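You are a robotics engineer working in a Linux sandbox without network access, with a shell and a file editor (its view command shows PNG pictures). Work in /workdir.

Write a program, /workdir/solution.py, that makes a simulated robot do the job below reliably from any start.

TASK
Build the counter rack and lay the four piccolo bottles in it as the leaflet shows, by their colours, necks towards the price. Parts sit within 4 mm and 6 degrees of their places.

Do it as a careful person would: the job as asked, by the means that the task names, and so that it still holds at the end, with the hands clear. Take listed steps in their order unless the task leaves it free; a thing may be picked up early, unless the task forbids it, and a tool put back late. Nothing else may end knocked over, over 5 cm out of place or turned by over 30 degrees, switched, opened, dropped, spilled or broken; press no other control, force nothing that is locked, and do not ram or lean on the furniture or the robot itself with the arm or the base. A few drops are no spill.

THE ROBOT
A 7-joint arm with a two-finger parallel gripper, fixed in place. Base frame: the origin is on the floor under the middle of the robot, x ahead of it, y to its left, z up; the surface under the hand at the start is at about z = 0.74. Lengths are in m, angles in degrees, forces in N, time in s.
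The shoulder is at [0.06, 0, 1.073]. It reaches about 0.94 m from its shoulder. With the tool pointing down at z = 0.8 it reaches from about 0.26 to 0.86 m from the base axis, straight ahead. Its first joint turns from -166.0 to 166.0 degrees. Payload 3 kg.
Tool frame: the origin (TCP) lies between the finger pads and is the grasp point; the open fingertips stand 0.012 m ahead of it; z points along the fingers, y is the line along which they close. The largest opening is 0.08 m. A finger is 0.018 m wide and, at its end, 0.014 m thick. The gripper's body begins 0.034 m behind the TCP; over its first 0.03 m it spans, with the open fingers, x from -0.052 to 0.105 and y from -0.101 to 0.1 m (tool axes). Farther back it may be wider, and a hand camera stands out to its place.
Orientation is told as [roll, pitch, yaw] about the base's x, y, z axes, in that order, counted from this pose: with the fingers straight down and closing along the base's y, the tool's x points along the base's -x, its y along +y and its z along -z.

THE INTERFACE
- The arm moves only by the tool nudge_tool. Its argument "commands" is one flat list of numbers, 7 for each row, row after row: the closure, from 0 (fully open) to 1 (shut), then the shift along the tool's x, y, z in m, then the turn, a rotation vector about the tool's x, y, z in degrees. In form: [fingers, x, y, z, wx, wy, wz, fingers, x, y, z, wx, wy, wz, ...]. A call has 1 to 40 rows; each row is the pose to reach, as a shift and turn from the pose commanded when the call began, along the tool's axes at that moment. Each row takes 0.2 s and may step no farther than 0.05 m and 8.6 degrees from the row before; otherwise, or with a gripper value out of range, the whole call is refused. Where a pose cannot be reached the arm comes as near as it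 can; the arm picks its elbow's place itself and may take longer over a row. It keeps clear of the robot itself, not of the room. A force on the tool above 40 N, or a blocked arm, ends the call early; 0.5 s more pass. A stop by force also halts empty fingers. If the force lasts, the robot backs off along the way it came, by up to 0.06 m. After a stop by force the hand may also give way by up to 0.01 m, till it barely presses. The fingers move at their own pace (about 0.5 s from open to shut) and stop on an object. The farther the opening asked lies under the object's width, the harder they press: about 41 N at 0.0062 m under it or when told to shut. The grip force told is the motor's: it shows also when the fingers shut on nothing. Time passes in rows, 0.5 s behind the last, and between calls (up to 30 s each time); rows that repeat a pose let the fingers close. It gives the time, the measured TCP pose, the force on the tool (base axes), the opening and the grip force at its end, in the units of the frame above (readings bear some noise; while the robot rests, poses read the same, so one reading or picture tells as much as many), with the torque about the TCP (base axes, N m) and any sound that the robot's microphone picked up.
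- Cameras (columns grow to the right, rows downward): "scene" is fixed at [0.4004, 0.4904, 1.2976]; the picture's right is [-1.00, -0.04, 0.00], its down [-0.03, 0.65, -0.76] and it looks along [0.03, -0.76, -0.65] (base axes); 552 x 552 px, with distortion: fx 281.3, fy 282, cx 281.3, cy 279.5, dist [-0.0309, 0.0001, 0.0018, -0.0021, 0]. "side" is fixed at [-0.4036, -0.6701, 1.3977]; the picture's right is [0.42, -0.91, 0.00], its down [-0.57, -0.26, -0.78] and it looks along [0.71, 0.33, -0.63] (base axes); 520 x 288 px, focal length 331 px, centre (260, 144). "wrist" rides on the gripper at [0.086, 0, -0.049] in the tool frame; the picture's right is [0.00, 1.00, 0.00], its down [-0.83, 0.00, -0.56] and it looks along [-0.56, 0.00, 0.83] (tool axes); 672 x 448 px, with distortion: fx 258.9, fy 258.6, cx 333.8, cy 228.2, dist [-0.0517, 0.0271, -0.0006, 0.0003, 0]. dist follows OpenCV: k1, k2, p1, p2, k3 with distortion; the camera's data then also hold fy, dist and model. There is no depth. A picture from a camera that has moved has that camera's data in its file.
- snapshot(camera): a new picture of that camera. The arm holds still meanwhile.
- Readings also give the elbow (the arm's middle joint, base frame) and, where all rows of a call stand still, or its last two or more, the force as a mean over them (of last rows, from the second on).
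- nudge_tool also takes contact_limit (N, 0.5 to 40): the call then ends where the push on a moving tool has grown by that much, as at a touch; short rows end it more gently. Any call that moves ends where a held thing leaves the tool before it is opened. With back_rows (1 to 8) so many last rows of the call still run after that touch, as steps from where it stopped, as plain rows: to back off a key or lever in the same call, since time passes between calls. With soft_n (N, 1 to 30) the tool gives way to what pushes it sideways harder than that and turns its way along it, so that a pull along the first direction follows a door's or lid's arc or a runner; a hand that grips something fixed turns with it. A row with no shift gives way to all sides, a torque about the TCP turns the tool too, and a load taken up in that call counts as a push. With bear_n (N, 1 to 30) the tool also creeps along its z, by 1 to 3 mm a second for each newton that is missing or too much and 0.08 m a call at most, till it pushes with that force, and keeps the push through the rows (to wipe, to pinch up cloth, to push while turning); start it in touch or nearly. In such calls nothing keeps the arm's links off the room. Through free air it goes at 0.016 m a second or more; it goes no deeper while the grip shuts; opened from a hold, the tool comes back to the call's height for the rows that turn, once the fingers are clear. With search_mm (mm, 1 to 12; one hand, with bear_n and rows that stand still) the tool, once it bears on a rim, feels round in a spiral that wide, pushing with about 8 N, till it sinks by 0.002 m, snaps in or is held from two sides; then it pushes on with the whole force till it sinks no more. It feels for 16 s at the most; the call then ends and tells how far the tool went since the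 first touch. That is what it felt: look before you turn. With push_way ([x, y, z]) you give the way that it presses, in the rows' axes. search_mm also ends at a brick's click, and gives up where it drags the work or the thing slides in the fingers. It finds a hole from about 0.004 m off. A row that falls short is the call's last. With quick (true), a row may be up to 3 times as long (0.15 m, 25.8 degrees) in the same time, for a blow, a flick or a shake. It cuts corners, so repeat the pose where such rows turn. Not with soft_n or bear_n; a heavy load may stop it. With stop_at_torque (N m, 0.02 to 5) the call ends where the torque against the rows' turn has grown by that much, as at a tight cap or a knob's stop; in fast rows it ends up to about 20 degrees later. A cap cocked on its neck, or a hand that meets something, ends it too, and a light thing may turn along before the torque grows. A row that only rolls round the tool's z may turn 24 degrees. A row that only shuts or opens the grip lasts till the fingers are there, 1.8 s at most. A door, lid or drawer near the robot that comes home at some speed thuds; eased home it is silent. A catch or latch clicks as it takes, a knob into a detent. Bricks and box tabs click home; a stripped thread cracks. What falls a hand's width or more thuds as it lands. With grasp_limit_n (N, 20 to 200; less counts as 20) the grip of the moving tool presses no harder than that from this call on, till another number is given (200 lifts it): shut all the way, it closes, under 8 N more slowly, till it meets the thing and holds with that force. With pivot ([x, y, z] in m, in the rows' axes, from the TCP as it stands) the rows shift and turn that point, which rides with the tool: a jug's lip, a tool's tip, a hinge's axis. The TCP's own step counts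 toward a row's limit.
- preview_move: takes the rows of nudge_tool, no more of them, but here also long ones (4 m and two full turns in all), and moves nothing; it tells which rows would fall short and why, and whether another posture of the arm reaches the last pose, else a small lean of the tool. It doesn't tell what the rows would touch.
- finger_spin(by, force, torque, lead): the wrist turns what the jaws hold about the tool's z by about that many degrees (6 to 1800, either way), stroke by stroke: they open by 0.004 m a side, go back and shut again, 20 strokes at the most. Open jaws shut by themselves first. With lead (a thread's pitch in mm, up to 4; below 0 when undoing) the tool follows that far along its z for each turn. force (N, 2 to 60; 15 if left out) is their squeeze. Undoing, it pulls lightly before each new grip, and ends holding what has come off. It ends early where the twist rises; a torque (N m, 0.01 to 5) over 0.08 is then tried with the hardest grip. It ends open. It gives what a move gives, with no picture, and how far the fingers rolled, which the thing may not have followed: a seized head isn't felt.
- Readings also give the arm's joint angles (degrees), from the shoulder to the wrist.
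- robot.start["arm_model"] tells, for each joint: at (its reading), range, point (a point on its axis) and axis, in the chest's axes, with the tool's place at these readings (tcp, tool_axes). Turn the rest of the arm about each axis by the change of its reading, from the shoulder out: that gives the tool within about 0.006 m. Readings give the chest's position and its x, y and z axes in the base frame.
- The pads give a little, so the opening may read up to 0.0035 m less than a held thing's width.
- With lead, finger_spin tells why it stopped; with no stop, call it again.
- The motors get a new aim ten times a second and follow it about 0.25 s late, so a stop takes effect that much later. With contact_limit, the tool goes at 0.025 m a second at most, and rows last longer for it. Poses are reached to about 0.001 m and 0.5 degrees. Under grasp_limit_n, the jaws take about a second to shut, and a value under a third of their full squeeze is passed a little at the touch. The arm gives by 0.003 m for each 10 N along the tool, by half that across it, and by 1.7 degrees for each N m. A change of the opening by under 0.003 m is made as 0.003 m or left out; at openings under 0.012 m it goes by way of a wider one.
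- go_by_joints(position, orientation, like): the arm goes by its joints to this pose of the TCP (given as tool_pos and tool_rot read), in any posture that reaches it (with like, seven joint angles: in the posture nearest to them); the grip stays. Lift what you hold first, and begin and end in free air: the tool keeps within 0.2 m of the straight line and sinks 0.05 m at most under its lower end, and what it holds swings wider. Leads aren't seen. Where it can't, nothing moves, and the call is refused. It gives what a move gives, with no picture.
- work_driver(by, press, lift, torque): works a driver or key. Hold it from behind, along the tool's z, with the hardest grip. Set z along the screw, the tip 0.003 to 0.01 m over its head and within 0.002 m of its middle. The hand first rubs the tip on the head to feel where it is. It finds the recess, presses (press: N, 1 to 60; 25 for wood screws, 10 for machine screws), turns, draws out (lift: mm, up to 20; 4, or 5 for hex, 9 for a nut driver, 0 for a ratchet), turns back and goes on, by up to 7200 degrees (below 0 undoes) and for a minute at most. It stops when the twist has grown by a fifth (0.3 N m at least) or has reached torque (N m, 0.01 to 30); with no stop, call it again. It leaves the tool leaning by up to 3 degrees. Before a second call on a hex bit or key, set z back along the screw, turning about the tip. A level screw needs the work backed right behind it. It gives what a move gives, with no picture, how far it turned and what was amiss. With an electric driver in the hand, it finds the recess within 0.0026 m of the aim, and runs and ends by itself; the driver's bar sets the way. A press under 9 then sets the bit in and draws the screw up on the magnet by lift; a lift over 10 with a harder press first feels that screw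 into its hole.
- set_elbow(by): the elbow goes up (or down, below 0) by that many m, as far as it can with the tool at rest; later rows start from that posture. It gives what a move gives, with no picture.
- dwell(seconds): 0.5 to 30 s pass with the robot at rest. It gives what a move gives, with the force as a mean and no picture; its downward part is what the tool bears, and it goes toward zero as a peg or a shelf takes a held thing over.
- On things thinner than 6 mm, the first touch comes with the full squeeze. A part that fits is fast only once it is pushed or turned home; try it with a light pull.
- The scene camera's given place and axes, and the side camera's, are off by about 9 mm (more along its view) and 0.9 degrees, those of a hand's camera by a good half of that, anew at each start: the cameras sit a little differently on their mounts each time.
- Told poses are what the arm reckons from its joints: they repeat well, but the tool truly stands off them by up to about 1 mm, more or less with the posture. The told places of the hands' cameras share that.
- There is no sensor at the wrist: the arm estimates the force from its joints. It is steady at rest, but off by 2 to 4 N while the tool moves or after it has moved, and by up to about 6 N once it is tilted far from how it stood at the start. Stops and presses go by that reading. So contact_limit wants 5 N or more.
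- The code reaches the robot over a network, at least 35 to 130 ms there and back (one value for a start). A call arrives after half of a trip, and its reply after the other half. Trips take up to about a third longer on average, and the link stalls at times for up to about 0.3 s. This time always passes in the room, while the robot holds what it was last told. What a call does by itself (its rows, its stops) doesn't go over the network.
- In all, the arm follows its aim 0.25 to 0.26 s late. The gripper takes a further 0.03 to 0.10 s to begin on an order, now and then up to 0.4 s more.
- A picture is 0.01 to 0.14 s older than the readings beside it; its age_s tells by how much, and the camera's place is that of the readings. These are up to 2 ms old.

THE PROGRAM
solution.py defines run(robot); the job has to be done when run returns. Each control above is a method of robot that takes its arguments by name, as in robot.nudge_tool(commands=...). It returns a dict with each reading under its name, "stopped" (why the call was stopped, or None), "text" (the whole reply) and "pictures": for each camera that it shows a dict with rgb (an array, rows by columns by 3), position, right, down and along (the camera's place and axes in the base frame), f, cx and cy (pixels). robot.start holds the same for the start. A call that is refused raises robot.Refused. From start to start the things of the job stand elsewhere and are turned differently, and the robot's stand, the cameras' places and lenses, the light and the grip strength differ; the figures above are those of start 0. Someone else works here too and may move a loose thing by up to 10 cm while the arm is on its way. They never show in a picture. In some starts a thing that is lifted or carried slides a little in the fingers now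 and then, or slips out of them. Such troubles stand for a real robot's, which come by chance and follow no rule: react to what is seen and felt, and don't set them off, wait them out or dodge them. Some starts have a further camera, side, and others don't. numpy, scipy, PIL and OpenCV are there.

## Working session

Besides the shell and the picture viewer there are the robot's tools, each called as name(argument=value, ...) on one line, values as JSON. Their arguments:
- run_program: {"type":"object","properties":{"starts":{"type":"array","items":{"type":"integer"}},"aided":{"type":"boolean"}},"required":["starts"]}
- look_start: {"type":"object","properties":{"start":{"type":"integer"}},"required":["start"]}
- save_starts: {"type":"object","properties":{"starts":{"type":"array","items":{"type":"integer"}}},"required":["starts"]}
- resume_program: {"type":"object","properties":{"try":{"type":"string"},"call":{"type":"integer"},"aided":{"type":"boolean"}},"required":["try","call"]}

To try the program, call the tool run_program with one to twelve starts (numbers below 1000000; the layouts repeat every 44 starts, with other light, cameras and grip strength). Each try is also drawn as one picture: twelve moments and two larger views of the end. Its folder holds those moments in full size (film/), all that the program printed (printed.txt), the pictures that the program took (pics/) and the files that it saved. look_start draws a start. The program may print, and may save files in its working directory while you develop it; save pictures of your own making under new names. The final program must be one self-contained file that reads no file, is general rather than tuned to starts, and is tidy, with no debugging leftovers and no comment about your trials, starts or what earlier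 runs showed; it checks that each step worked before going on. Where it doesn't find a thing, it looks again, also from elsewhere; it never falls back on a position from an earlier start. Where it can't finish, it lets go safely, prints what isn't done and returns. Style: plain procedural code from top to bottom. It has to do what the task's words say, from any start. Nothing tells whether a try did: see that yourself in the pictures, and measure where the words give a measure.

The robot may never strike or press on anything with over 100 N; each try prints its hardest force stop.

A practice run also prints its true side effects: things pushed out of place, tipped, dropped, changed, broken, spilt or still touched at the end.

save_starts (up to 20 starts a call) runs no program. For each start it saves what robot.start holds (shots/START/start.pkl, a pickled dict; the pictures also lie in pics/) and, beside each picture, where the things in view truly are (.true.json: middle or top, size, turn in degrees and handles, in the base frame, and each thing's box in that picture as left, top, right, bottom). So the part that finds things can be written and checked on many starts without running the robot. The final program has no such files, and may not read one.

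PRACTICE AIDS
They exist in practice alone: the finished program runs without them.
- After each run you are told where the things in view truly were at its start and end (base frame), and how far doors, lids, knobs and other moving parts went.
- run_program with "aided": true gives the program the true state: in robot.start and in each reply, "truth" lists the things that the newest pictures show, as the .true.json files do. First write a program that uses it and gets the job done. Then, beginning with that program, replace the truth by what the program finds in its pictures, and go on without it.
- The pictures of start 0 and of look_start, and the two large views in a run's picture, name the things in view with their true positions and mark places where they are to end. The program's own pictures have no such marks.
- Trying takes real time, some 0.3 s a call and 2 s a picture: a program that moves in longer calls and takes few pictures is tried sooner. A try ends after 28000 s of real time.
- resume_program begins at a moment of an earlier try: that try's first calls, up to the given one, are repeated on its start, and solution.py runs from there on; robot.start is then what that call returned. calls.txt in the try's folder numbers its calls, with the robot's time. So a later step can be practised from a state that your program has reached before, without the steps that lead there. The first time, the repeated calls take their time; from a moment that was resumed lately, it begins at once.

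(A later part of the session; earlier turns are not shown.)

run_program(starts=[175,219,263,198], aided=true)

```text
start 175: the program ran to its end; ended at 451 s after 310 calls; force stops 0; side effects: none; picture: runs/063_start175/film.png
truly, at the start (base frame, m): rack plinth middle [0.417, 0.002, 0.767], turned 177.0 degrees; rack post middle [0.587, -0.194, 0.798], turned -90.0 degrees; rack post middle [0.587, -0.254, 0.798], turned -90.0 degrees; rack post middle [0.588, -0.314, 0.798], turned -90.0 degrees; rack post middle [0.588, -0.374, 0.798], turned -90.0 degrees; low cradle rail middle [0.474, -0.266, 0.762], turned 102.0 degrees; tall cradle rail middle [0.408, -0.286, 0.768], turned -90.0 degrees; piccolo bottle middle [0.422, 0.276, 0.775], turned 5.0 degrees; piccolo bottle middle [0.349, 0.27, 0.775], turned 5.0 degrees; piccolo bottle middle [0.496, 0.282, 0.775], turned 5.0 degrees; piccolo bottle middle [0.57, 0.288, 0.775], turned 5.0 degrees; parts board middle [0.458, 0.277, 0.747], turned -85.0 degrees
truly, at the end (base frame, m): rack plinth middle [0.417, 0.002, 0.767], turned 177.0 degrees; rack post middle [0.519, 0.054, 0.807], turned -42.0 degrees; rack post middle [0.514, -0.06, 0.807], turned -66.0 degrees; rack post middle [0.32, 0.063, 0.807], turned -75.0 degrees; rack post middle [0.315, -0.051, 0.807], turned -71.0 degrees; low cradle rail middle [0.415, -0.055, 0.849], turned 178.0 degrees; tall cradle rail middle [0.42, 0.059, 0.855], turned -2.0 degrees; piccolo bottle middle [0.457, -0.004, 0.796], turned 177.0 degrees; piccolo bottle middle [0.377, 0.0, 0.796], turned 178.0 degrees; piccolo bottle middle [0.457, -0.004, 0.876], turned 177.0 degrees; piccolo bottle middle [0.378, 0.0, 0.876],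 turned 177.0 degrees; parts board middle [0.488, -0.285, 0.754], turned -90.0 degrees
placed 10 pics 72 cpu 47 err 0 0 0 2 1 1 1 0 0 1

start 219: the program ran to its end; ended at 428 s after 303 calls; force stops 0; side effects: none; picture: runs/063_start219/film.png
truly, at the start (base frame, m): rack plinth middle [0.417, 0.002, 0.767], turned 177.0 degrees; rack post middle [0.587, -0.194, 0.798], turned -90.0 degrees; rack post middle [0.587, -0.254, 0.798], turned -90.0 degrees; rack post middle [0.588, -0.314, 0.798], turned -90.0 degrees; rack post middle [0.588, -0.374, 0.798], turned -90.0 degrees; low cradle rail middle [0.474, -0.266, 0.762], turned 102.0 degrees; tall cradle rail middle [0.408, -0.286, 0.768], turned -90.0 degrees; piccolo bottle middle [0.422, 0.276, 0.775], turned 5.0 degrees; piccolo bottle middle [0.349, 0.27, 0.775], turned 5.0 degrees; piccolo bottle middle [0.496, 0.282, 0.775], turned 5.0 degrees; piccolo bottle middle [0.57, 0.288, 0.775], turned 5.0 degrees; leaflet middle [0.796, 0.148, 0.873], turned -80.0 degrees; parts board middle [0.458, 0.277, 0.747], turned -85.0 degrees
truly, at the end (base frame, m): rack plinth middle [0.417, 0.002, 0.767], turned 177.0 degrees; rack post middle [0.519, 0.054, 0.807], turned -42.0 degrees; rack post middle [0.515, -0.06, 0.807], turned -66.0 degrees; rack post middle [0.32, 0.063, 0.807], turned -61.0 degrees; rack post middle [0.315, -0.051, 0.807], turned -72.0 degrees; low cradle rail middle [0.415, -0.056, 0.849], turned 178.0 degrees; tall cradle rail middle [0.42, 0.058, 0.855], turned -2.0 degrees; piccolo bottle middle [0.378, 0.0, 0.876], turned 178.0 degrees; piccolo bottle middle [0.377, 0.0, 0.796], turned 177.0 degrees; piccolo bottle middle [0.458, -0.004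, 0.876], turned 178.0 degrees; piccolo bottle middle [0.457, -0.004, 0.796], turned 177.0 degrees; parts board middle [0.488, -0.285, 0.754], turned -90.0 degrees
placed 10 pics 69 cpu 43 err 0 0 1 2 1 1 1 1 1 1

start 263: the program ran to its end; ended at 470 s after 322 calls; force stops 0; side effects: none; picture: runs/063_start263/film.png
truly, at the start (base frame, m): rack plinth middle [0.417, 0.001, 0.767], turned 177.0 degrees; rack post middle [0.587, -0.195, 0.798], turned -90.0 degrees; rack post middle [0.587, -0.255, 0.798], turned -90.0 degrees; rack post middle [0.588, -0.315, 0.798], turned -90.0 degrees; rack post middle [0.588, -0.375, 0.798], turned -90.0 degrees; low cradle rail middle [0.474, -0.267, 0.762], turned 102.0 degrees; tall cradle rail middle [0.408, -0.286, 0.768], turned -90.0 degrees; piccolo bottle middle [0.423, 0.276, 0.775], turned 5.0 degrees; piccolo bottle middle [0.349, 0.27, 0.775], turned 5.0 degrees; piccolo bottle middle [0.496, 0.282, 0.775], turned 5.0 degrees; piccolo bottle middle [0.57, 0.288, 0.775], turned 5.0 degrees; parts board middle [0.488, -0.285, 0.754], turned -90.0 degrees
truly, at the end (base frame, m): rack plinth middle [0.417, 0.001, 0.767], turned 177.0 degrees; rack post middle [0.52, 0.054, 0.807], turned -43.0 degrees; rack post middle [0.515, -0.06, 0.807], turned -66.0 degrees; rack post middle [0.32, 0.063, 0.807], turned -76.0 degrees; rack post middle [0.315, -0.051, 0.807], turned -72.0 degrees; low cradle rail middle [0.415, -0.055, 0.849], turned 177.0 degrees; tall cradle rail middle [0.42, 0.058, 0.855], turned -3.0 degrees; piccolo bottle middle [0.457, -0.004, 0.796], turned 177.0 degrees; piccolo bottle middle [0.377, 0.0, 0.796], turned 177.0 degrees; piccolo bottle middle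 [0.457, -0.004, 0.876], turned 177.0 degrees; piccolo bottle middle [0.377, 0.001, 0.876], turned 177.0 degrees; parts board middle [0.488, -0.285, 0.754], turned -90.0 degrees
placed 10 pics 74 cpu 49 err 1 1 2 1 1 0 1 0 1 2

start 198: the program ran to its end; ended at 449 s after 306 calls; force stops 0; side effects: none; picture: runs/063_start198/film.png
truly, at the start (base frame, m): rack plinth middle [0.391, -0.307, 0.767], turned -169.0 degrees; rack post middle [0.27, -0.519, 0.798], turned -134.0 degrees; rack post middle [0.228, -0.561, 0.798], turned -134.0 degrees; rack post middle [0.186, -0.604, 0.798], turned -134.0 degrees; rack post middle [0.144, -0.647, 0.798], turned -134.0 degrees; low cradle rail middle [0.181, -0.538, 0.762], turned -139.0 degrees; tall cradle rail middle [0.079, -0.457, 0.768], turned -134.0 degrees; piccolo bottle middle [0.578, -0.054, 0.775], turned -46.0 degrees; piccolo bottle middle [0.527, -0.001, 0.775], turned -46.0 degrees; piccolo bottle middle [0.629, -0.108, 0.775], turned -46.0 degrees; piccolo bottle middle [0.68, -0.162, 0.775], turned -46.0 degrees; parts board middle [0.136, -0.513, 0.754], turned -134.0 degrees
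truly, at the end (base frame, m): rack plinth middle [0.391, -0.307, 0.767], turned -169.0 degrees; rack post middle [0.5, -0.345, 0.807], turned -72.0 degrees; rack post middle [0.478, -0.232, 0.807], turned -80.0 degrees; rack post middle [0.303, -0.381, 0.807], turned -76.0 degrees; rack post middle [0.282, -0.27, 0.807], turned -101.0 degrees; low cradle rail middle [0.401, -0.363, 0.849], turned 11.0 degrees; tall cradle rail middle [0.38, -0.251, 0.855], turned 11.0 degrees; piccolo bottle middle [0.431, -0.303, 0.796], turned -169.0 degrees; piccolo bottle middle [0.352, -0.318, 0.796], turned -169.0 degrees; piccolo bottle middle [0.431, -0.303, 0.876], turned -169.0 degrees; piccolo bottle middle [0.352, -0.319, 0.876], turned -169.0 degrees; leaflet middle [0.532, -0.564, 0.873], turned -141.0 degrees; parts board middle [0.136, -0.513, 0.754], turned -134.0 degrees
placed 10 pics 72 cpu 44 err 0 1 1 1 0 0 1 0 0 1
```

```bash
cd /workdir && tmp/dg.sh runs/063_start*; for d in runs/063_start*; do grep -oE 'q \[[^]]*\]' $d/log.txt | awk -F'[, ]+' '$5>=173' | wc -l; done;  grep -E '> lower_into' runs/063_start175/log.txt; grep -E 'q \[-?[0-9]+, -?[0-9]+, -?[0-9]+, 17[3-9]' runs/063_start175/log.txt | cut -c1-170
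```

```text
== runs/063_start175
 > find_rack [[0.39 0.39 0.  ], [0.55 0.   0.  ], [ 0.39 -0.39 -0.  ]]
 < find_rack False 
 > find_rack [[0.3 0.3 0. ], [0.42 0.   0.  ], [ 0.3 -0.3 -0. ]]
 < find_rack True 
== runs/063_start198
 > find_rack [[ 0.39 -0.39 -0.  ], [0.55 0.   0.  ], [0.39 0.39 0.  ]]
 < find_rack True 
 < place False 
== runs/063_start219
 > find_rack [[0.55 0.   0.  ], [0.39 0.39 0.  ], [ 0.39 -0.39 -0.  ]]
 < find_rack True 
== runs/063_start263
 > find_rack [[ 0.39 -0.39 -0.  ], [0.55 0.   0.  ], [0.39 0.39 0.  ]]
 < find_rack False 
 > find_rack [[ 0.3 -0.3 -0. ], [0.42 0.   0.  ], [0.3 0.3 0. ]]
 < find_rack True 
0
0
0
0
  > lower_into (456.2 -24.6 794.2 | -179.4 -0.8 87.8)
  > lower_into (375.7 -20.8 793.8 | 179.1 -0.6 87.8)
  > lower_into (516.8 53.6 823.4 | 179.7 1.8 -167.3)
  > lower_into (512.8 -59.3 823.4 | 179.6 1.6 177.4)
  > lower_into (317.9 62.3 824.4 | -179.4 -19.6 -152.3)
  > lower_into (311.4 -51.2 826.8 | -179.6 -17.2 177.8)
  > lower_into (415.2 -54.8 851.7 | 179.8 -0.1 177.5)
  > lower_into (420.9 58.3 855.8 | 179.5 -1.9 177.7)
  > lower_into (456.8 -24.1 874.1 | -179.6 -0.2 87.7)
  > lower_into (376.3 -21.1 874.1 | 179.8 -0.8 87.2)
```

```bash
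cd /workdir && tmp/ctx.sh runs/063_start198 '< place False' 22 22 | cut -c1-150
```

```text
   [253] t 368.5 2  [0.4338, -0.3226, 0.8972] [-8.9, 0.3, -79.4] F [0.8, 1.7, -3.6] w 0.0515  
   [254] t 369.5 2  [0.4345, -0.322, 0.8978] [-9.0, 0.6, -79.0] F [0.3, 1.5, -4.4] w 0.0515  
   [255] pic 60
    < best_fit pink bottle(431.1 -303.3 898.3 | 89.7 -0.2 -169.1) m-0.02/127  
   < measure_hold True  (19.0 0.2 -0.3 | -89.7 -8.8 -89.9)
   < best_fit rack(390.5 -307.4 740.1 | -0.0 -0.3 -169.2) m+0.01/960  
   [256] t 371.1 2  [0.4345, -0.3218, 0.892] [-8.9, 0.3, -79.0] F [-0.1, 1.6, -3.4] w 0.0515  
   [257] t 372.1 2  [0.4348, -0.3228, 0.8925] [-9.2, 0.2, -79.3] F [-0.3, 1.7, -3.8] w 0.0515  
   [258] t 373.2 2  [0.4348, -0.3228, 0.8926] [-9.2, 0.2, -79.3] F [-0.1, 1.7, -3.8] w 0.0515  
  < line_up (434.5 -322.5 875.6 | -171.0 -0.3 100.9)  
  > lower_into (434.5 -322.5 875.6 | -171.0 -0.3 100.9)
   [259] t 375.4 8 {'contact_limit': 10} [0.4345, -0.3222, 0.8764] [-8.7, 0.3, -79.0] F [0.6, 2.3, 3.9] w 0.0515  
  < lower_into True cpu0.0 
  [260] t 377.6 3  [0.4344, -0.3221, 0.8765] [-8.7, 0.3, -79.1] F [0.6, 1.7, 0.3] w 0.0615  
  [261] t 379.3 5  [0.4454, -0.3204, 0.9478] [-8.8, 0.6, -79.0] F [0.1, 0.9, -0.2] w 0.0615  
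  [262] t 380.7 3  [0.4452, -0.3204, 0.9478] [-8.8, 0.6, -79.0] F [0.1, 1.0, -0.2] w 0.0796  
  TRUTH piccolo bottle [0.431, -0.303, 0.876] -169.0 90 22
  [263] pic 61
  > check_place 8 [view]
   < best_fit pink bottle(427.9 -286.5 875.9 | 89.9 -0.0 -169.4) m+0.09/139  
   < best_fit rack(390.8 -307.4 739.8 | -0.0 -0.1 -169.2) m+0.09/1140  
  < check_place False cpu0.7 
 < place False cpu1.7 
 [264] t 382.7 3  [0.4452, -0.3204, 0.9478] [-8.8, 0.6, -79.0] F [0.0, 1.1, -0.1] w 0.0796  
 > inspect_rack
  [265] t 383.9 3  [0.4456, -0.3204, 0.9901] [-8.8, 0.6, -79.0] F [-0.8, 1.7, 0.0] w 0.0796  
  [266] t 386.2 8  [0.4581, -0.2767, 0.9897] [-0.2, 11.7, -42.9] F [0.0, 1.7, -0.1] w 0.0796  
  [267] pic 62
  [268] t 387.9 5  [0.3616, -0.3789, 0.989] [0.1, 12.3, -42.7] F [0.1, 3.2, 0.7] w 0.0796  
  [269] pic 63
  < best_fit rack(390.3 -307.2 739.9 | -0.1 -0.1 -169.2) m+0.11/1193  
  > check_place 6 [view, view]
   < best_fit low rail(401.1 -363.5 835.9 | -0.1 0.4 -169.2) m+0.11/277  
   < best_fit rack(390.6 -307.1 739.6 | -0.2 0.0 -169.2) m+0.14/913  
  < check_place True cpu0.6 
  > check_place 7 [view, view]
   < best_fit tall rail(380.3 -251.2 836.3 | -0.0 0.1 -168.9) m+0.16/402  
   < best_fit rack(390.6 -307.2 739.6 | -0.1 0.0 -169.2) m+0.12/788  
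  < check_place True cpu0.5 
  > check_place 8 [view, view]
   < best_fit pink bottle(430.0 -299.6 876.8 | 90.7 0.1 -169.4) m+0.04/98  
   < best_fit rack(390.6 -307.2 739.6 | -0.1 0.0 -169.2) m+0.15/1183  
   < best_fit pink bottle(431.1 -302.7 876.0 | 89.7 0.0 -169.1) m+0.15/130  
   < best_fit rack(390.3 -306.9 739.6 | -0.1 -0.1 -169.2) m+0.19/1016  
  < check_place True cpu1.5 
```

```bash
cd /workdir && ./build.sh && cp -r src tmp/src_v064 && md5sum solution.py && ls runs | sed 's/.*start//' | sort -n | uniq | tail -5
```

```text
1442 solution.py
ec6c05430746261639130081ecfc9107  solution.py
204
205
206
219
263
```

run_program(starts=[440,441,442,443,444,445,446,447,448,449,450,483])

```text
start 440: the program ran to its end; ended at 476 s after 316 calls; force stops 0; side effects: none; picture: runs/064_start440/film.png
truly, at the start (base frame, m): rack plinth middle [0.346, -0.327, 0.767], turned 111.0 degrees; rack post middle [0.233, -0.574, 0.798], turned -138.0 degrees; rack post middle [0.189, -0.615, 0.798], turned -138.0 degrees; rack post middle [0.145, -0.655, 0.798], turned -138.0 degrees; rack post middle [0.1, -0.696, 0.798], turned -138.0 degrees; low cradle rail middle [0.106, -0.568, 0.762], turned -138.0 degrees; tall cradle rail middle [0.045, -0.502, 0.768], turned -138.0 degrees; piccolo bottle middle [0.574, -0.054, 0.775], turned -45.0 degrees; piccolo bottle middle [0.522, -0.001, 0.775], turned -45.0 degrees; piccolo bottle middle [0.627, -0.106, 0.775], turned -45.0 degrees; piccolo bottle middle [0.679, -0.159, 0.775], turned -45.0 degrees; parts board middle [0.598, -0.08, 0.747], turned -135.0 degrees; leaflet middle [0.487, -0.63, 0.873], turned -125.0 degrees
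truly, at the end (base frame, m): rack plinth middle [0.346, -0.327, 0.767], turned 111.0 degrees; rack post middle [0.435, -0.4, 0.807], turned -118.0 degrees; rack post middle [0.329, -0.441, 0.807], turned -113.0 degrees; rack post middle [0.364, -0.213, 0.807], turned -79.0 degrees; rack post middle [0.258, -0.254, 0.807], turned -135.0 degrees; low cradle rail middle [0.294, -0.347, 0.849], turned -69.0 degrees; tall cradle rail middle [0.4, -0.307, 0.855], turned -69.0 degrees; piccolo bottle middle [0.357, -0.366, 0.796], turned 111.0 degrees; piccolo bottle middle [0.33, -0.291, 0.796], turned 111.0 degrees; piccolo bottle middle [0.357, -0.366, 0.876], turned 111.0 degrees; piccolo bottle middle [0.33, -0.291, 0.876], turned 111.0 degrees; leaflet middle [0.487, -0.63, 0.873], turned -125.0 degrees; parts board middle [0.099, -0.561, 0.754], turned -138.0 degrees

start 441: the program ran to its end; ended at 516 s after 321 calls; force stops 0; side effects: none; picture: runs/064_start441/film.png
truly, at the start (base frame, m): rack plinth middle [0.376, 0.492, 0.767], turned 26.0 degrees; rack post middle [0.616, 0.401, 0.798], turned -43.0 degrees; rack post middle [0.66, 0.361, 0.798], turned -43.0 degrees; rack post middle [0.704, 0.32, 0.798], turned -43.0 degrees; rack post middle [0.748, 0.279, 0.798], turned -43.0 degrees; low cradle rail middle [0.649, 0.308, 0.762], turned -44.0 degrees; tall cradle rail middle [0.56, 0.208, 0.768], turned -43.0 degrees; piccolo bottle middle [0.151, 0.688, 0.775], turned 38.0 degrees; piccolo bottle middle [0.092, 0.642, 0.775], turned 38.0 degrees; piccolo bottle middle [0.209, 0.733, 0.775], turned 38.0 degrees; piccolo bottle middle [0.268, 0.778, 0.775], turned 38.0 degrees; parts board middle [0.18,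 0.708, 0.747], turned -52.0 degrees
truly, at the end (base frame, m): rack plinth middle [0.376, 0.492, 0.767], turned 26.0 degrees; rack post middle [0.441, 0.587, 0.807], turned -7.0 degrees; rack post middle [0.49, 0.485, 0.807], turned -33.0 degrees; rack post middle [0.311, 0.397, 0.807], turned -13.0 degrees; rack post middle [0.261, 0.5, 0.807], turned -23.0 degrees; low cradle rail middle [0.351, 0.544, 0.849], turned 26.0 degrees; tall cradle rail middle [0.401, 0.441, 0.855], turned 26.0 degrees; piccolo bottle middle [0.338, 0.478, 0.796], turned 26.0 degrees; piccolo bottle middle [0.411, 0.512, 0.796], turned 26.0 degrees; piccolo bottle middle [0.338, 0.48, 0.876], turned 26.0 degrees; piccolo bottle middle [0.41, 0.514, 0.876], turned 26.0 degrees; leaflet middle [0.546, 0.787, 0.873], turned -37.0 degrees; parts board middle [0.614, 0.267, 0.754], turned -43.0 degrees

start 442: the program ran to its end; ended at 483 s after 334 calls; force stops 0; side effects: none; picture: runs/064_start442/film.png
truly, at the start (base frame, m): rack plinth middle [0.432, 0.426, 0.767], turned 122.0 degrees; rack post middle [0.636, 0.317, 0.798], turned -47.0 degrees; rack post middle [0.677, 0.273, 0.798], turned -47.0 degrees; rack post middle [0.718, 0.229, 0.798], turned -47.0 degrees; rack post middle [0.76, 0.186, 0.798], turned -47.0 degrees; low cradle rail middle [0.635, 0.169, 0.762], turned -60.0 degrees; tall cradle rail middle [0.567, 0.128, 0.768], turned -47.0 degrees; piccolo bottle middle [0.168, 0.601, 0.775], turned 49.0 degrees; piccolo bottle middle [0.119, 0.545, 0.775], turned 49.0 degrees; piccolo bottle middle [0.217, 0.656, 0.775], turned 49.0 degrees; piccolo bottle middle [0.266, 0.712, 0.775], turned 49.0 degrees; parts board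 middle [0.625, 0.182, 0.754], turned -47.0 degrees
truly, at the end (base frame, m): rack plinth middle [0.432, 0.426, 0.767], turned 122.0 degrees; rack post middle [0.428, 0.541, 0.807], turned 16.0 degrees; rack post middle [0.532, 0.37, 0.807], turned -9.0 degrees; rack post middle [0.331, 0.481, 0.807], turned 40.0 degrees; rack post middle [0.435, 0.311, 0.807], turned 15.0 degrees; low cradle rail middle [0.383, 0.396, 0.849], turned 122.0 degrees; tall cradle rail middle [0.48, 0.456, 0.855], turned 122.0 degrees; piccolo bottle middle [0.408, 0.459, 0.876], turned 122.0 degrees; piccolo bottle middle [0.45, 0.391, 0.876], turned 122.0 degrees; piccolo bottle middle [0.408, 0.458, 0.796], turned 122.0 degrees; piccolo bottle middle [0.45, 0.39, 0.796], turned 122.0 degrees; leaflet middle [0.606, 0.647, 0.873], turned -52.0 degrees; parts board middle [0.625, 0.183, 0.754], turned -47.0 degrees

start 443: the program ran to its end; ended at 453 s after 310 calls; force stops 0; side effects: none; picture: runs/064_start443/film.png
truly, at the start (base frame, m): rack plinth middle [0.518, 0.428, 0.767], turned -147.0 degrees; rack post middle [0.709, 0.34, 0.798], turned -47.0 degrees; rack post middle [0.75, 0.296, 0.798], turned -47.0 degrees; rack post middle [0.791, 0.252, 0.798], turned -47.0 degrees; rack post middle [0.833, 0.209, 0.798], turned -47.0 degrees; low cradle rail middle [0.705, 0.213, 0.762], turned -47.0 degrees; tall cradle rail middle [0.64, 0.151, 0.768], turned -47.0 degrees; piccolo bottle middle [0.261, 0.591, 0.775], turned 39.0 degrees; piccolo bottle middle [0.203, 0.544, 0.775], turned 39.0 degrees; piccolo bottle middle [0.318, 0.638, 0.775], turned 39.0 degrees; piccolo bottle middle [0.375, 0.684, 0.775], turned 39.0 degrees
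truly, at the end (base frame, m): rack plinth middle [0.517, 0.427, 0.767], turned -147.0 degrees; rack post middle [0.569, 0.529, 0.807], turned -26.0 degrees; rack post middle [0.631, 0.435, 0.807], turned -36.0 degrees; rack post middle [0.402, 0.419, 0.807], turned -3.0 degrees; rack post middle [0.464, 0.324, 0.807], turned -27.0 degrees; low cradle rail middle [0.548, 0.38, 0.849], turned 33.0 degrees; tall cradle rail middle [0.485, 0.474, 0.855], turned 34.0 degrees; piccolo bottle middle [0.485, 0.402, 0.876], turned -147.0 degrees; piccolo bottle middle [0.553, 0.445, 0.876], turned -147.0 degrees; piccolo bottle middle [0.485, 0.401, 0.796], turned -147.0 degrees; piccolo bottle middle [0.552, 0.446, 0.796], turned -147.0 degrees; leaflet middle [0.659, 0.665, 0.873], turned -47.0 degrees; parts board middle [0.698, 0.206, 0.754], turned -47.0 degrees

start 444: the program ran to its end; ended at 538 s after 330 calls; force stops 0; side effects: none; picture: runs/064_start444/film.png
truly, at the start (base frame, m): rack plinth middle [0.369, 0.429, 0.767], turned -20.0 degrees; rack post middle [0.582, 0.347, 0.798], turned -40.0 degrees; rack post middle [0.628, 0.308, 0.798], turned -40.0 degrees; rack post middle [0.674, 0.27, 0.798], turned -40.0 degrees; rack post middle [0.721, 0.232, 0.798], turned -40.0 degrees; low cradle rail middle [0.576, 0.219, 0.762], turned 138.0 degrees; tall cradle rail middle [0.536, 0.151, 0.768], turned -40.0 degrees; piccolo bottle middle [0.117, 0.637, 0.775], turned 37.0 degrees; piccolo bottle middle [0.058, 0.593, 0.775], turned 37.0 degrees; piccolo bottle middle [0.176, 0.682, 0.775], turned 37.0 degrees; piccolo bottle middle [0.236, 0.726, 0.775], turned 37.0 degrees; parts board middle [0.147, 0.657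, 0.747], turned -53.0 degrees; parts board middle [0.587, 0.212, 0.754], turned -40.0 degrees; leaflet middle [0.664, 0.615, 0.873], turned -59.0 degrees
truly, at the end (base frame, m): rack plinth middle [0.369, 0.429, 0.767], turned -20.0 degrees; rack post middle [0.294, 0.516, 0.807], turned 57.0 degrees; rack post middle [0.443, 0.342, 0.807], turned 1.0 degrees; rack post middle [0.256, 0.41, 0.807], turned -9.0 degrees; rack post middle [0.482, 0.448, 0.807], turned -21.0 degrees; low cradle rail middle [0.389, 0.482, 0.849], turned 160.0 degrees; tall cradle rail middle [0.35, 0.375, 0.855], turned -20.0 degrees; piccolo bottle middle [0.333, 0.447, 0.796], turned -20.0 degrees; piccolo bottle middle [0.408, 0.419, 0.796], turned -20.0 degrees; piccolo bottle middle [0.333, 0.446, 0.876], turned -20.0 degrees; piccolo bottle middle [0.409, 0.42, 0.876], turned -20.0 degrees; leaflet middle [0.664, 0.615, 0.873], turned -59.0 degrees; parts board middle [0.588, 0.212, 0.754], turned -40.0 degrees

start 445: the program ran to its end; ended at 477 s after 320 calls; force stops 0; side effects: none; picture: runs/064_start445/film.png
truly, at the start (base frame, m): rack plinth middle [0.398, 0.39, 0.767], turned 78.0 degrees; rack post middle [0.619, 0.301, 0.798], turned -44.0 degrees; rack post middle [0.663, 0.259, 0.798], turned -44.0 degrees; rack post middle [0.706, 0.218, 0.798], turned -44.0 degrees; rack post middle [0.749, 0.176, 0.798], turned -44.0 degrees; low cradle rail middle [0.616, 0.184, 0.762], turned -63.0 degrees; tall cradle rail middle [0.56, 0.108, 0.768], turned -44.0 degrees; piccolo bottle middle [0.188, 0.61, 0.775], turned 46.0 degrees; piccolo bottle middle [0.137, 0.556, 0.775], turned 46.0 degrees; piccolo bottle middle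 [0.239, 0.663, 0.775], turned 46.0 degrees; piccolo bottle middle [0.29, 0.716, 0.775], turned 46.0 degrees; parts board middle [0.214, 0.634, 0.747], turned -44.0 degrees
truly, at the end (base frame, m): rack plinth middle [0.399, 0.39, 0.767], turned 78.0 degrees; rack post middle [0.476, 0.475, 0.807], turned 5.0 degrees; rack post middle [0.365, 0.5, 0.807], turned -4.0 degrees; rack post middle [0.433, 0.28, 0.807], turned -30.0 degrees; rack post middle [0.322, 0.305, 0.807], turned 3.0 degrees; low cradle rail middle [0.344, 0.402, 0.849], turned -102.0 degrees; tall cradle rail middle [0.455, 0.378, 0.855], turned 77.0 degrees; piccolo bottle middle [0.387, 0.351, 0.796], turned 78.0 degrees; piccolo bottle middle [0.402, 0.43, 0.796], turned 78.0 degrees; piccolo bottle middle [0.388, 0.351, 0.876], turned 77.0 degrees; piccolo bottle middle [0.405, 0.43, 0.876], turned 77.0 degrees; parts board middle [0.615, 0.166, 0.754], turned -44.0 degrees; leaflet middle [0.644, 0.658, 0.873], turned -51.0 degrees

start 446: the program ran to its end; ended at 459 s after 312 calls; force stops 0; side effects: none; picture: runs/064_start446/film.png
truly, at the start (base frame, m): rack plinth middle [0.437, 0.395, 0.767], turned -150.0 degrees; rack post middle [0.691, 0.348, 0.798], turned -47.0 degrees; rack post middle [0.732, 0.305, 0.798], turned -47.0 degrees; rack post middle [0.774, 0.261, 0.798], turned -47.0 degrees; rack post middle [0.815, 0.218, 0.798], turned -47.0 degrees; low cradle rail middle [0.688, 0.221, 0.762], turned -47.0 degrees; tall cradle rail middle [0.622, 0.159, 0.768], turned -47.0 degrees; piccolo bottle middle [0.225, 0.597, 0.775], turned 47.0 degrees; piccolo bottle middle [0.175, 0.543, 0.775], turned 47.0 degrees; piccolo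 bottle middle [0.276, 0.651, 0.775], turned 47.0 degrees; piccolo bottle middle [0.327, 0.705, 0.775], turned 47.0 degrees; parts board middle [0.251, 0.621, 0.747], turned -43.0 degrees
truly, at the end (base frame, m): rack plinth middle [0.437, 0.396, 0.767], turned -150.0 degrees; rack post middle [0.496, 0.495, 0.807], turned -31.0 degrees; rack post middle [0.322, 0.396, 0.807], turned -26.0 degrees; rack post middle [0.551, 0.396, 0.807], turned -22.0 degrees; rack post middle [0.379, 0.297, 0.807], turned -18.0 degrees; low cradle rail middle [0.465, 0.346, 0.849], turned 30.0 degrees; tall cradle rail middle [0.409, 0.446, 0.855], turned 30.0 degrees; piccolo bottle middle [0.404, 0.373, 0.876], turned -150.0 degrees; piccolo bottle middle [0.473, 0.413, 0.876], turned -150.0 degrees; piccolo bottle middle [0.404, 0.372, 0.796], turned -150.0 degrees; piccolo bottle middle [0.473, 0.413, 0.796], turned -150.0 degrees; leaflet middle [0.712, 0.588, 0.873], turned -42.0 degrees; parts board middle [0.68, 0.214, 0.754], turned -47.0 degrees

start 447: the program ran to its end; ended at 528 s after 337 calls; force stops 0; side effects: none; picture: runs/064_start447/film.png
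truly, at the start (base frame, m): rack plinth middle [0.517, 0.099, 0.767], turned 144.0 degrees; rack post middle [0.635, -0.148, 0.798], turned -100.0 degrees; rack post middle [0.625, -0.207, 0.798], turned -100.0 degrees; rack post middle [0.615, -0.266, 0.798], turned -100.0 degrees; rack post middle [0.605, -0.325, 0.798], turned -100.0 degrees; low cradle rail middle [0.531, -0.221, 0.762], turned -100.0 degrees; tall cradle rail middle [0.443, -0.206, 0.768], turned -100.0 degrees; piccolo bottle middle [0.502, 0.478, 0.775], turned 4.0 degrees; piccolo bottle middle [0.429, 0.473, 0.775], turned 4.0 degrees; piccolo bottle middle [0.576, 0.483, 0.775], turned 4.0 degrees; piccolo bottle middle [0.65, 0.489, 0.775], turned 4.0 degrees
truly, at the end (base frame, m): rack plinth middle [0.517, 0.099, 0.767], turned 144.0 degrees; rack post middle [0.631, 0.087, 0.807], turned -32.0 degrees; rack post middle [0.564, -0.005, 0.807], turned -46.0 degrees; rack post middle [0.469, 0.204, 0.807], turned -49.0 degrees; rack post middle [0.402, 0.112, 0.807], turned -88.0 degrees; low cradle rail middle [0.483, 0.053, 0.849], turned -36.0 degrees; tall cradle rail middle [0.55, 0.145, 0.855], turned -36.0 degrees; piccolo bottle middle [0.481, 0.118, 0.876], turned 144.0 degrees; piccolo bottle middle [0.547, 0.073, 0.876], turned 144.0 degrees; piccolo bottle middle [0.482, 0.119, 0.796], turned 144.0 degrees; piccolo bottle middle [0.548, 0.074, 0.796], turned 144.0 degrees; leaflet middle [0.842, 0.143, 0.873], turned -89.0 degrees; parts board middle [0.521, -0.22, 0.754], turned -100.0 degrees

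start 448: the program ran to its end; ended at 569 s after 409 calls; force stops 0; side effects: none; picture: runs/064_start448/film.png
truly, at the start (base frame, m): rack plinth middle [0.332, 0.383, 0.767], turned 174.0 degrees; rack post middle [0.635, 0.286, 0.798], turned -49.0 degrees; rack post middle [0.674, 0.241, 0.798], turned -49.0 degrees; rack post middle [0.714, 0.196, 0.798], turned -49.0 degrees; rack post middle [0.754, 0.151, 0.798], turned -49.0 degrees; low cradle rail middle [0.627, 0.159, 0.762], turned -49.0 degrees; tall cradle rail middle [0.559, 0.099, 0.768], turned -49.0 degrees; piccolo bottle middle [0.061, 0.599, 0.775], turned 47.0 degrees; piccolo bottle middle [0.011, 0.545, 0.775], turned 47.0 degrees; piccolo bottle middle [0.112, 0.653, 0.775], turned 47.0 degrees; piccolo bottle middle [0.162, 0.707, 0.775], turned 47.0 degrees; parts board middle [0.619, 0.152, 0.754], turned -49.0 degrees
truly, at the end (base frame, m): rack plinth middle [0.332, 0.383, 0.767], turned 174.0 degrees; rack post middle [0.437, 0.43, 0.807], turned -1.0 degrees; rack post middle [0.425, 0.318, 0.807], turned -60.0 degrees; rack post middle [0.227, 0.336, 0.807], turned -55.0 degrees; rack post middle [0.238, 0.45, 0.807], turned 24.0 degrees; low cradle rail middle [0.326, 0.327, 0.849], turned -5.0 degrees; tall cradle rail middle [0.338, 0.441, 0.855], turned -6.0 degrees; piccolo bottle middle [0.371, 0.376, 0.796], turned 174.0 degrees; piccolo bottle middle [0.292, 0.385, 0.796], turned 174.0 degrees; piccolo bottle middle [0.371, 0.375, 0.876], turned 174.0 degrees; piccolo bottle middle [0.292, 0.384, 0.876], turned 174.0 degrees; leaflet middle [0.524, 0.647, 0.873], turned -46.0 degrees; parts board middle [0.619, 0.152, 0.754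], turned -49.0 degrees

start 449: the program ran to its end; ended at 471 s after 329 calls; force stops 0; side effects: none; picture: runs/064_start449/film.png
truly, at the start (base frame, m): rack plinth middle [0.441, 0.424, 0.767], turned -130.0 degrees; rack post middle [0.651, 0.292, 0.798], turned -46.0 degrees; rack post middle [0.693, 0.249, 0.798], turned -46.0 degrees; rack post middle [0.735, 0.206, 0.798], turned -46.0 degrees; rack post middle [0.777, 0.163, 0.798], turned -46.0 degrees; low cradle rail middle [0.65, 0.165, 0.762], turned -46.0 degrees; tall cradle rail middle [0.575, 0.113, 0.768], turned 157.0 degrees; piccolo bottle middle [0.17, 0.597, 0.775], turned 49.0 degrees; piccolo bottle middle [0.121, 0.542, 0.775], turned 49.0 degrees; piccolo bottle middle [0.219, 0.653, 0.775], turned 49.0 degrees; piccolo bottle middle [0.268, 0.708, 0.775], turned 49.0 degrees; parts board middle [0.195, 0.623, 0.747], turned -41.0 degrees
truly, at the end (base frame, m): rack plinth middle [0.441, 0.425, 0.767], turned -130.0 degrees; rack post middle [0.462, 0.538, 0.807], turned -22.0 degrees; rack post middle [0.549, 0.464, 0.807], turned -3.0 degrees; rack post middle [0.333, 0.385, 0.807], turned -13.0 degrees; rack post middle [0.421, 0.312, 0.807], turned -8.0 degrees; low cradle rail middle [0.485, 0.388, 0.849], turned 50.0 degrees; tall cradle rail middle [0.398, 0.462, 0.855], turned -130.0 degrees; piccolo bottle middle [0.418, 0.393, 0.876], turned -130.0 degrees; piccolo bottle middle [0.471, 0.453, 0.876], turned -130.0 degrees; piccolo bottle middle [0.418, 0.392, 0.796], turned -130.0 degrees; piccolo bottle middle [0.47, 0.452, 0.796], turned -130.0 degrees; leaflet middle [0.72, 0.54, 0.873], turned -49.0 degrees; parts board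 middle [0.643, 0.158, 0.754], turned -46.0 degrees

start 450: the program ran to its end; ended at 422 s after 303 calls; force stops 0; side effects: none; picture: runs/064_start450/film.png
truly, at the start (base frame, m): rack plinth middle [0.366, 0.414, 0.767], turned 10.0 degrees; rack post middle [0.635, 0.353, 0.798], turned -45.0 degrees; rack post middle [0.677, 0.311, 0.798], turned -45.0 degrees; rack post middle [0.72, 0.268, 0.798], turned -45.0 degrees; rack post middle [0.763, 0.226, 0.798], turned -45.0 degrees; low cradle rail middle [0.636, 0.225, 0.762], turned -45.0 degrees; tall cradle rail middle [0.572, 0.161, 0.768], turned -45.0 degrees; piccolo bottle middle [0.149, 0.626, 0.775], turned 41.0 degrees; piccolo bottle middle [0.093, 0.578, 0.775], turned 41.0 degrees; piccolo bottle middle [0.204, 0.675, 0.775], turned 41.0 degrees; piccolo bottle middle [0.259, 0.724, 0.775], turned 41.0 degrees; parts board middle [0.629, 0.218, 0.754], turned -45.0 degrees
truly, at the end (base frame, m): rack plinth middle [0.366, 0.414, 0.767], turned 10.0 degrees; rack post middle [0.454, 0.487, 0.807], turned -20.0 degrees; rack post middle [0.474, 0.375, 0.807], turned -1.0 degrees; rack post middle [0.277, 0.341, 0.807], turned -11.0 degrees; rack post middle [0.258, 0.453, 0.807], turned -22.0 degrees; low cradle rail middle [0.356, 0.471, 0.849], turned 10.0 degrees; tall cradle rail middle [0.375, 0.358, 0.855], turned 10.0 degrees; piccolo bottle middle [0.326, 0.411, 0.796], turned 10.0 degrees; piccolo bottle middle [0.404, 0.427, 0.796], turned 10.0 degrees; piccolo bottle middle [0.326, 0.411, 0.876], turned 10.0 degrees; piccolo bottle middle [0.404, 0.424, 0.876], turned 10.0 degrees; leaflet middle [0.605, 0.666, 0.873], turned -46.0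 degrees; parts board middle [0.629, 0.218, 0.754], turned -45.0 degrees

start 483: the program ran to its end; ended at 455 s after 308 calls; force stops 0; side effects: none; picture: runs/064_start483/film.png
truly, at the start (base frame, m): rack plinth middle [0.417, 0.001, 0.767], turned 177.0 degrees; rack post middle [0.587, -0.195, 0.798], turned -90.0 degrees; rack post middle [0.587, -0.255, 0.798], turned -90.0 degrees; rack post middle [0.588, -0.315, 0.798], turned -90.0 degrees; rack post middle [0.588, -0.375, 0.798], turned -90.0 degrees; low cradle rail middle [0.474, -0.267, 0.762], turned 102.0 degrees; tall cradle rail middle [0.408, -0.286, 0.768], turned -90.0 degrees; piccolo bottle middle [0.423, 0.276, 0.775], turned 5.0 degrees; piccolo bottle middle [0.349, 0.27, 0.775], turned 5.0 degrees; piccolo bottle middle [0.496, 0.282, 0.775], turned 5.0 degrees; piccolo bottle middle [0.57, 0.288, 0.775], turned 5.0 degrees; parts board middle [0.488, -0.285, 0.754], turned -90.0 degrees; filter sheet middle [0.525, -0.687, 0.81], turned -90.0 degrees
truly, at the end (base frame, m): rack plinth middle [0.417, 0.001, 0.767], turned 177.0 degrees; rack post middle [0.519, 0.054, 0.807], turned -42.0 degrees; rack post middle [0.515, -0.059, 0.807], turned -66.0 degrees; rack post middle [0.32, 0.063, 0.807], turned -61.0 degrees; rack post middle [0.315, -0.051, 0.807], turned -72.0 degrees; low cradle rail middle [0.415, -0.056, 0.849], turned 178.0 degrees; tall cradle rail middle [0.42, 0.059, 0.855], turned -2.0 degrees; piccolo bottle middle [0.457, -0.004, 0.796], turned 177.0 degrees; piccolo bottle middle [0.377, -0.002, 0.796], turned 177.0 degrees; piccolo bottle middle [0.458, -0.004, 0.876], turned 178.0 degrees; piccolo bottle middle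 [0.378, -0.001, 0.876], turned 178.0 degrees; parts board middle [0.488, -0.285, 0.754], turned -90.0 degrees
```

```bash
cd /workdir && cat > tmp/ev.py <<'E'
import sys,numpy as np
# line: start plinthx plinthy yaw | 4 posts xy | low xy | tall xy | 4 bottles xy (mm)
for l in sys.stdin:
    v=[float(x) for x in l.split()]
    if not v: continue
    n,x,y,a=v[:4]; P=np.array(v[4:]).reshape(-1,2)-[x,y]; a=np.radians(a); L=P@np.array([[np.cos(a),-np.sin(a)],[np.sin(a),np.cos(a)]])
    e=[np.hypot(abs(p[0])-100,abs(p[1])-57) for p in L[:4]]+[np.hypot(L[4,0],L[4,1]-57),np.hypot(L[5,0],L[5,1]+57)]+[np.hypot(abs(p[0])-40,p[1]-4) for p in L[6:]]
    print(int(n),'max %.1f'%max(e),np.round(e,1))
E
python tmp/ev.py <<'E'
440 346 -327 111 435 -400 329 -441 364 -213 258 -254 294 -347 400 -307 357 -366 330 -291 357 -366 330 -291
441 376 492 26 441 587 490 485 311 397 261 500 351 544 401 441 338 478 411 512 338 480 410 514
442 432 426 122 428 541 532 370 331 481 435 311 383 396 480 456 408 459 450 391 408 458 450 390
443 517 427 -147 569 529 631 435 402 419 464 324 548 380 485 474 485 402 553 445 485 401 552 446
444 369 429 -20 294 516 443 342 256 410 482 448 389 482 350 375 333 447 408 419 333 446 409 420
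445 399 390 78 476 475 365 500 433 280 322 305 344 402 455 378 387 351 402 430 388 351 405 430
446 437 396 -150 496 495 322 396 551 396 379 297 465 346 409 446 404 373 473 413 404 372 473 413
447 517 99 144 631 87 564 -5 469 204 402 112 483 53 550 145 481 118 547 73 482 119 548 74
448 332 383 174 437 430 425 318 227 336 238 450 326 327 338 441 371 376 292 385 371 375 292 384
449 441 425 -130 462 538 549 464 333 385 421 312 485 388 398 462 418 393 471 453 418 392 470 452
450 366 414 10 454 487 474 375 277 341 258 453 356 471 375 358 326 411 404 427 326 411 404 424
483 417 1 177 519 54 515 -59 320 63 315 -51 415 -56 420 59 457 -4 377 -2 458 -4 378 -1
E
cat > tmp/ends.py <<'E'
import sys,glob,cv2,numpy as np
ims=[]
for d in sys.argv[2:]:
    f=sorted(glob.glob(d+'/pics/*wrist.png'))[-1]; im=cv2.resize(cv2.imread(f)[:400,86:586],(400,320),interpolation=cv2.INTER_AREA)
    cv2.putText(im,d.split('start')[-1],(4,22),0,.8,(0,255,255),2); ims.append(im)
while len(ims)%4: ims.append(ims[0]*0)
cv2.imwrite(sys.argv[1],np.vstack([np.hstack(ims[i:i+4]) for i in range(0,len(ims),4)]))
E
python tmp/ends.py tmp/ends.png runs/064_start*; cat runs/064_start*/printed.txt | head
```

```text
440 max 2.1 [0.1 0.4 0.7 1.1 1.3 0.9 0.5 2.1 0.5 2.1]
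441 max 2.0 [0.1 1.  0.1 0.6 0.8 0.2 0.3 1.4 2.  0.9]
442 max 1.9 [0.7 1.9 0.5 1.7 0.7 0.4 1.3 1.1 0.6 0.2]
443 max 1.6 [0.9 1.6 1.3 0.8 0.8 1.2 0.6 0.5 1.1 0.9]
444 max 1.4 [0.9 0.9 0.6 0.6 0.8 0.7 0.6 0.1 0.5 1.4]
445 max 1.6 [1.1 1.  1.  1.1 0.8 0.3 0.7 1.4 1.4 1.6]
446 max 1.3 [1.  0.6 1.3 0.4 0.8 0.8 0.6 0.8 0.6 0.8]
447 max 2.0 [0.8 1.  0.6 0.7 0.5 0.5 1.8 0.7 0.4 2. ]
448 max 2.2 [0.9 2.2 0.9 0.5 0.7 1.3 1.2 1.8 0.4 0.8]
449 max 1.3 [0.5 1.  0.1 0.7 0.5 0.8 1.3 1.2 0.4 1.1]
450 max 2.2 [0.8 0.4 0.7 0.4 0.9 0.9 0.1 2.2 0.1 1.1]
483 max 2.4 [1.6 2.4 0.2 0.9 1.  1.1 1.1 1.1 1.7 1.2]
```

View /workdir/tmp/ends.png

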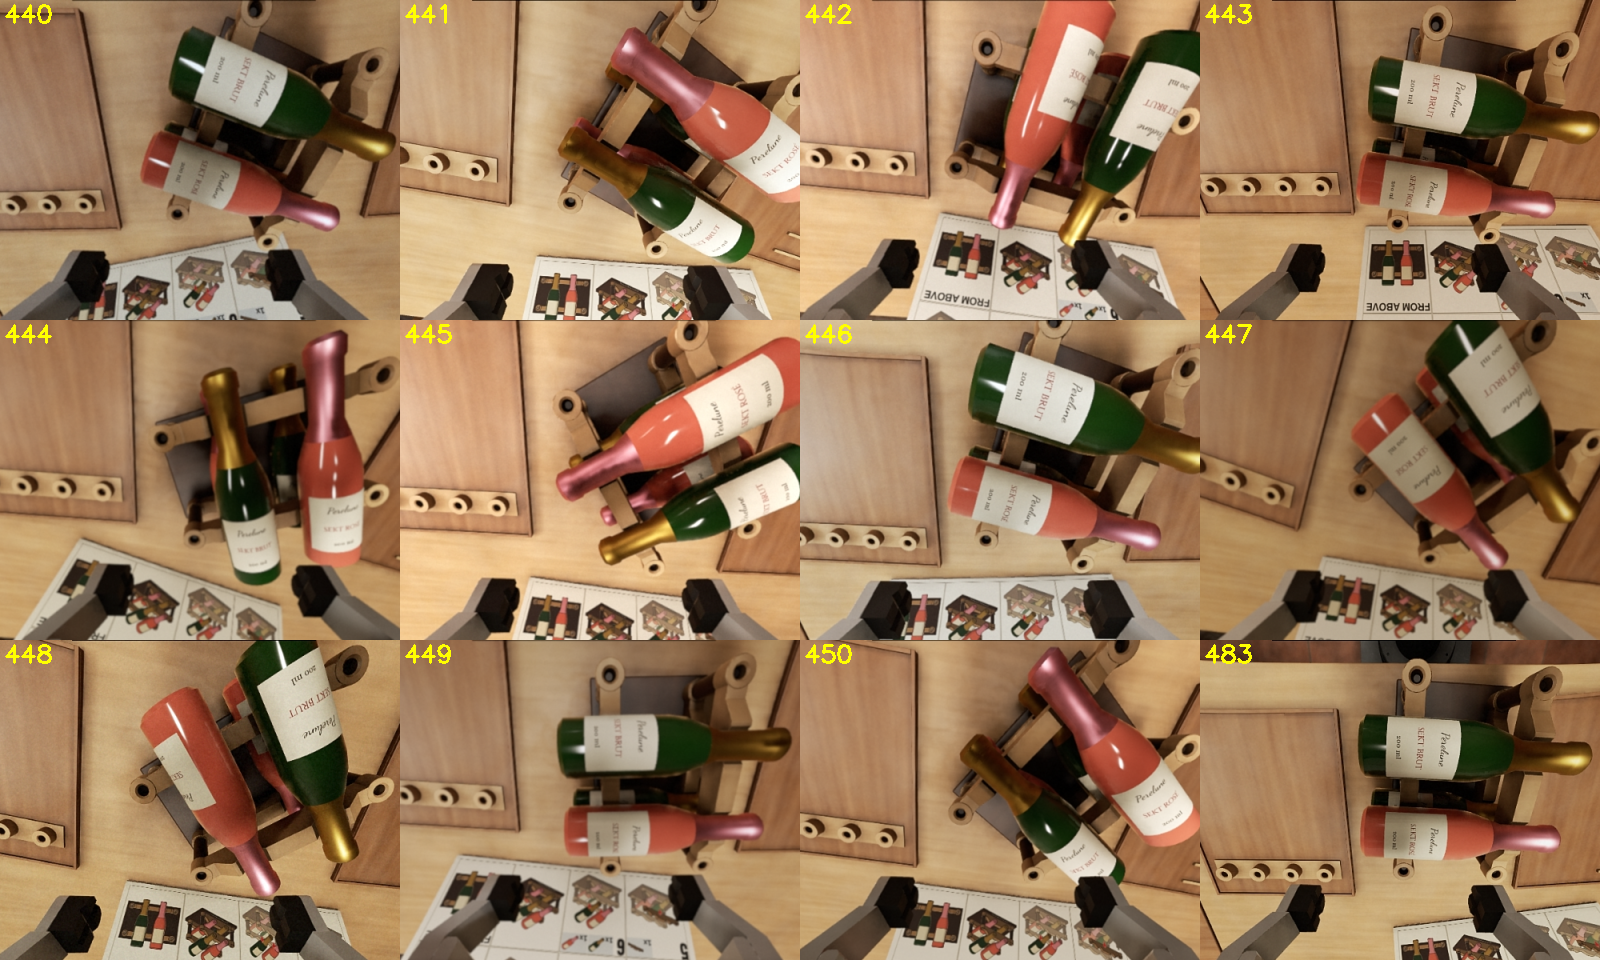

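```bash
cd /workdir && cat > tmp/mont.py <<'E'
import sys,glob,cv2,numpy as np
d=sys.argv[2]; fs=sorted(glob.glob(d+'/pics/*wrist.png')); a,b=int(sys.argv[3]),int(sys.argv[4]); step=int(sys.argv[5]) if len(sys.argv)>5 else 1
ims=[]
for f in fs[a:b:step]:
    im=cv2.resize(cv2.imread(f),(200,133),interpolation=cv2.INTER_AREA); cv2.putText(im,f.split('/')[-1][:3],(2,14),0,.5,(0,255,255),2); ims.append(im)
while len(ims)%9: ims.append(ims[0]*0)
cv2.imwrite(sys.argv[1],np.vstack([np.hstack(ims[i:i+9]) for i in range(0,len(ims),9)]))
E
for d in runs/064_start*; do echo -n "$d $(ls $d/pics/*wrist.png | wc -l); "; done; python tmp/mont.py tmp/m.png runs/064_start448 8 107
```

```text
runs/064_start440 71; runs/064_start441 74; runs/064_start442 77; runs/064_start443 71; runs/064_start444 78; runs/064_start445 74; runs/064_start446 70; runs/064_start447 81; runs/064_start448 98; runs/064_start449 76; runs/064_start450 72; runs/064_start483 71; 
```

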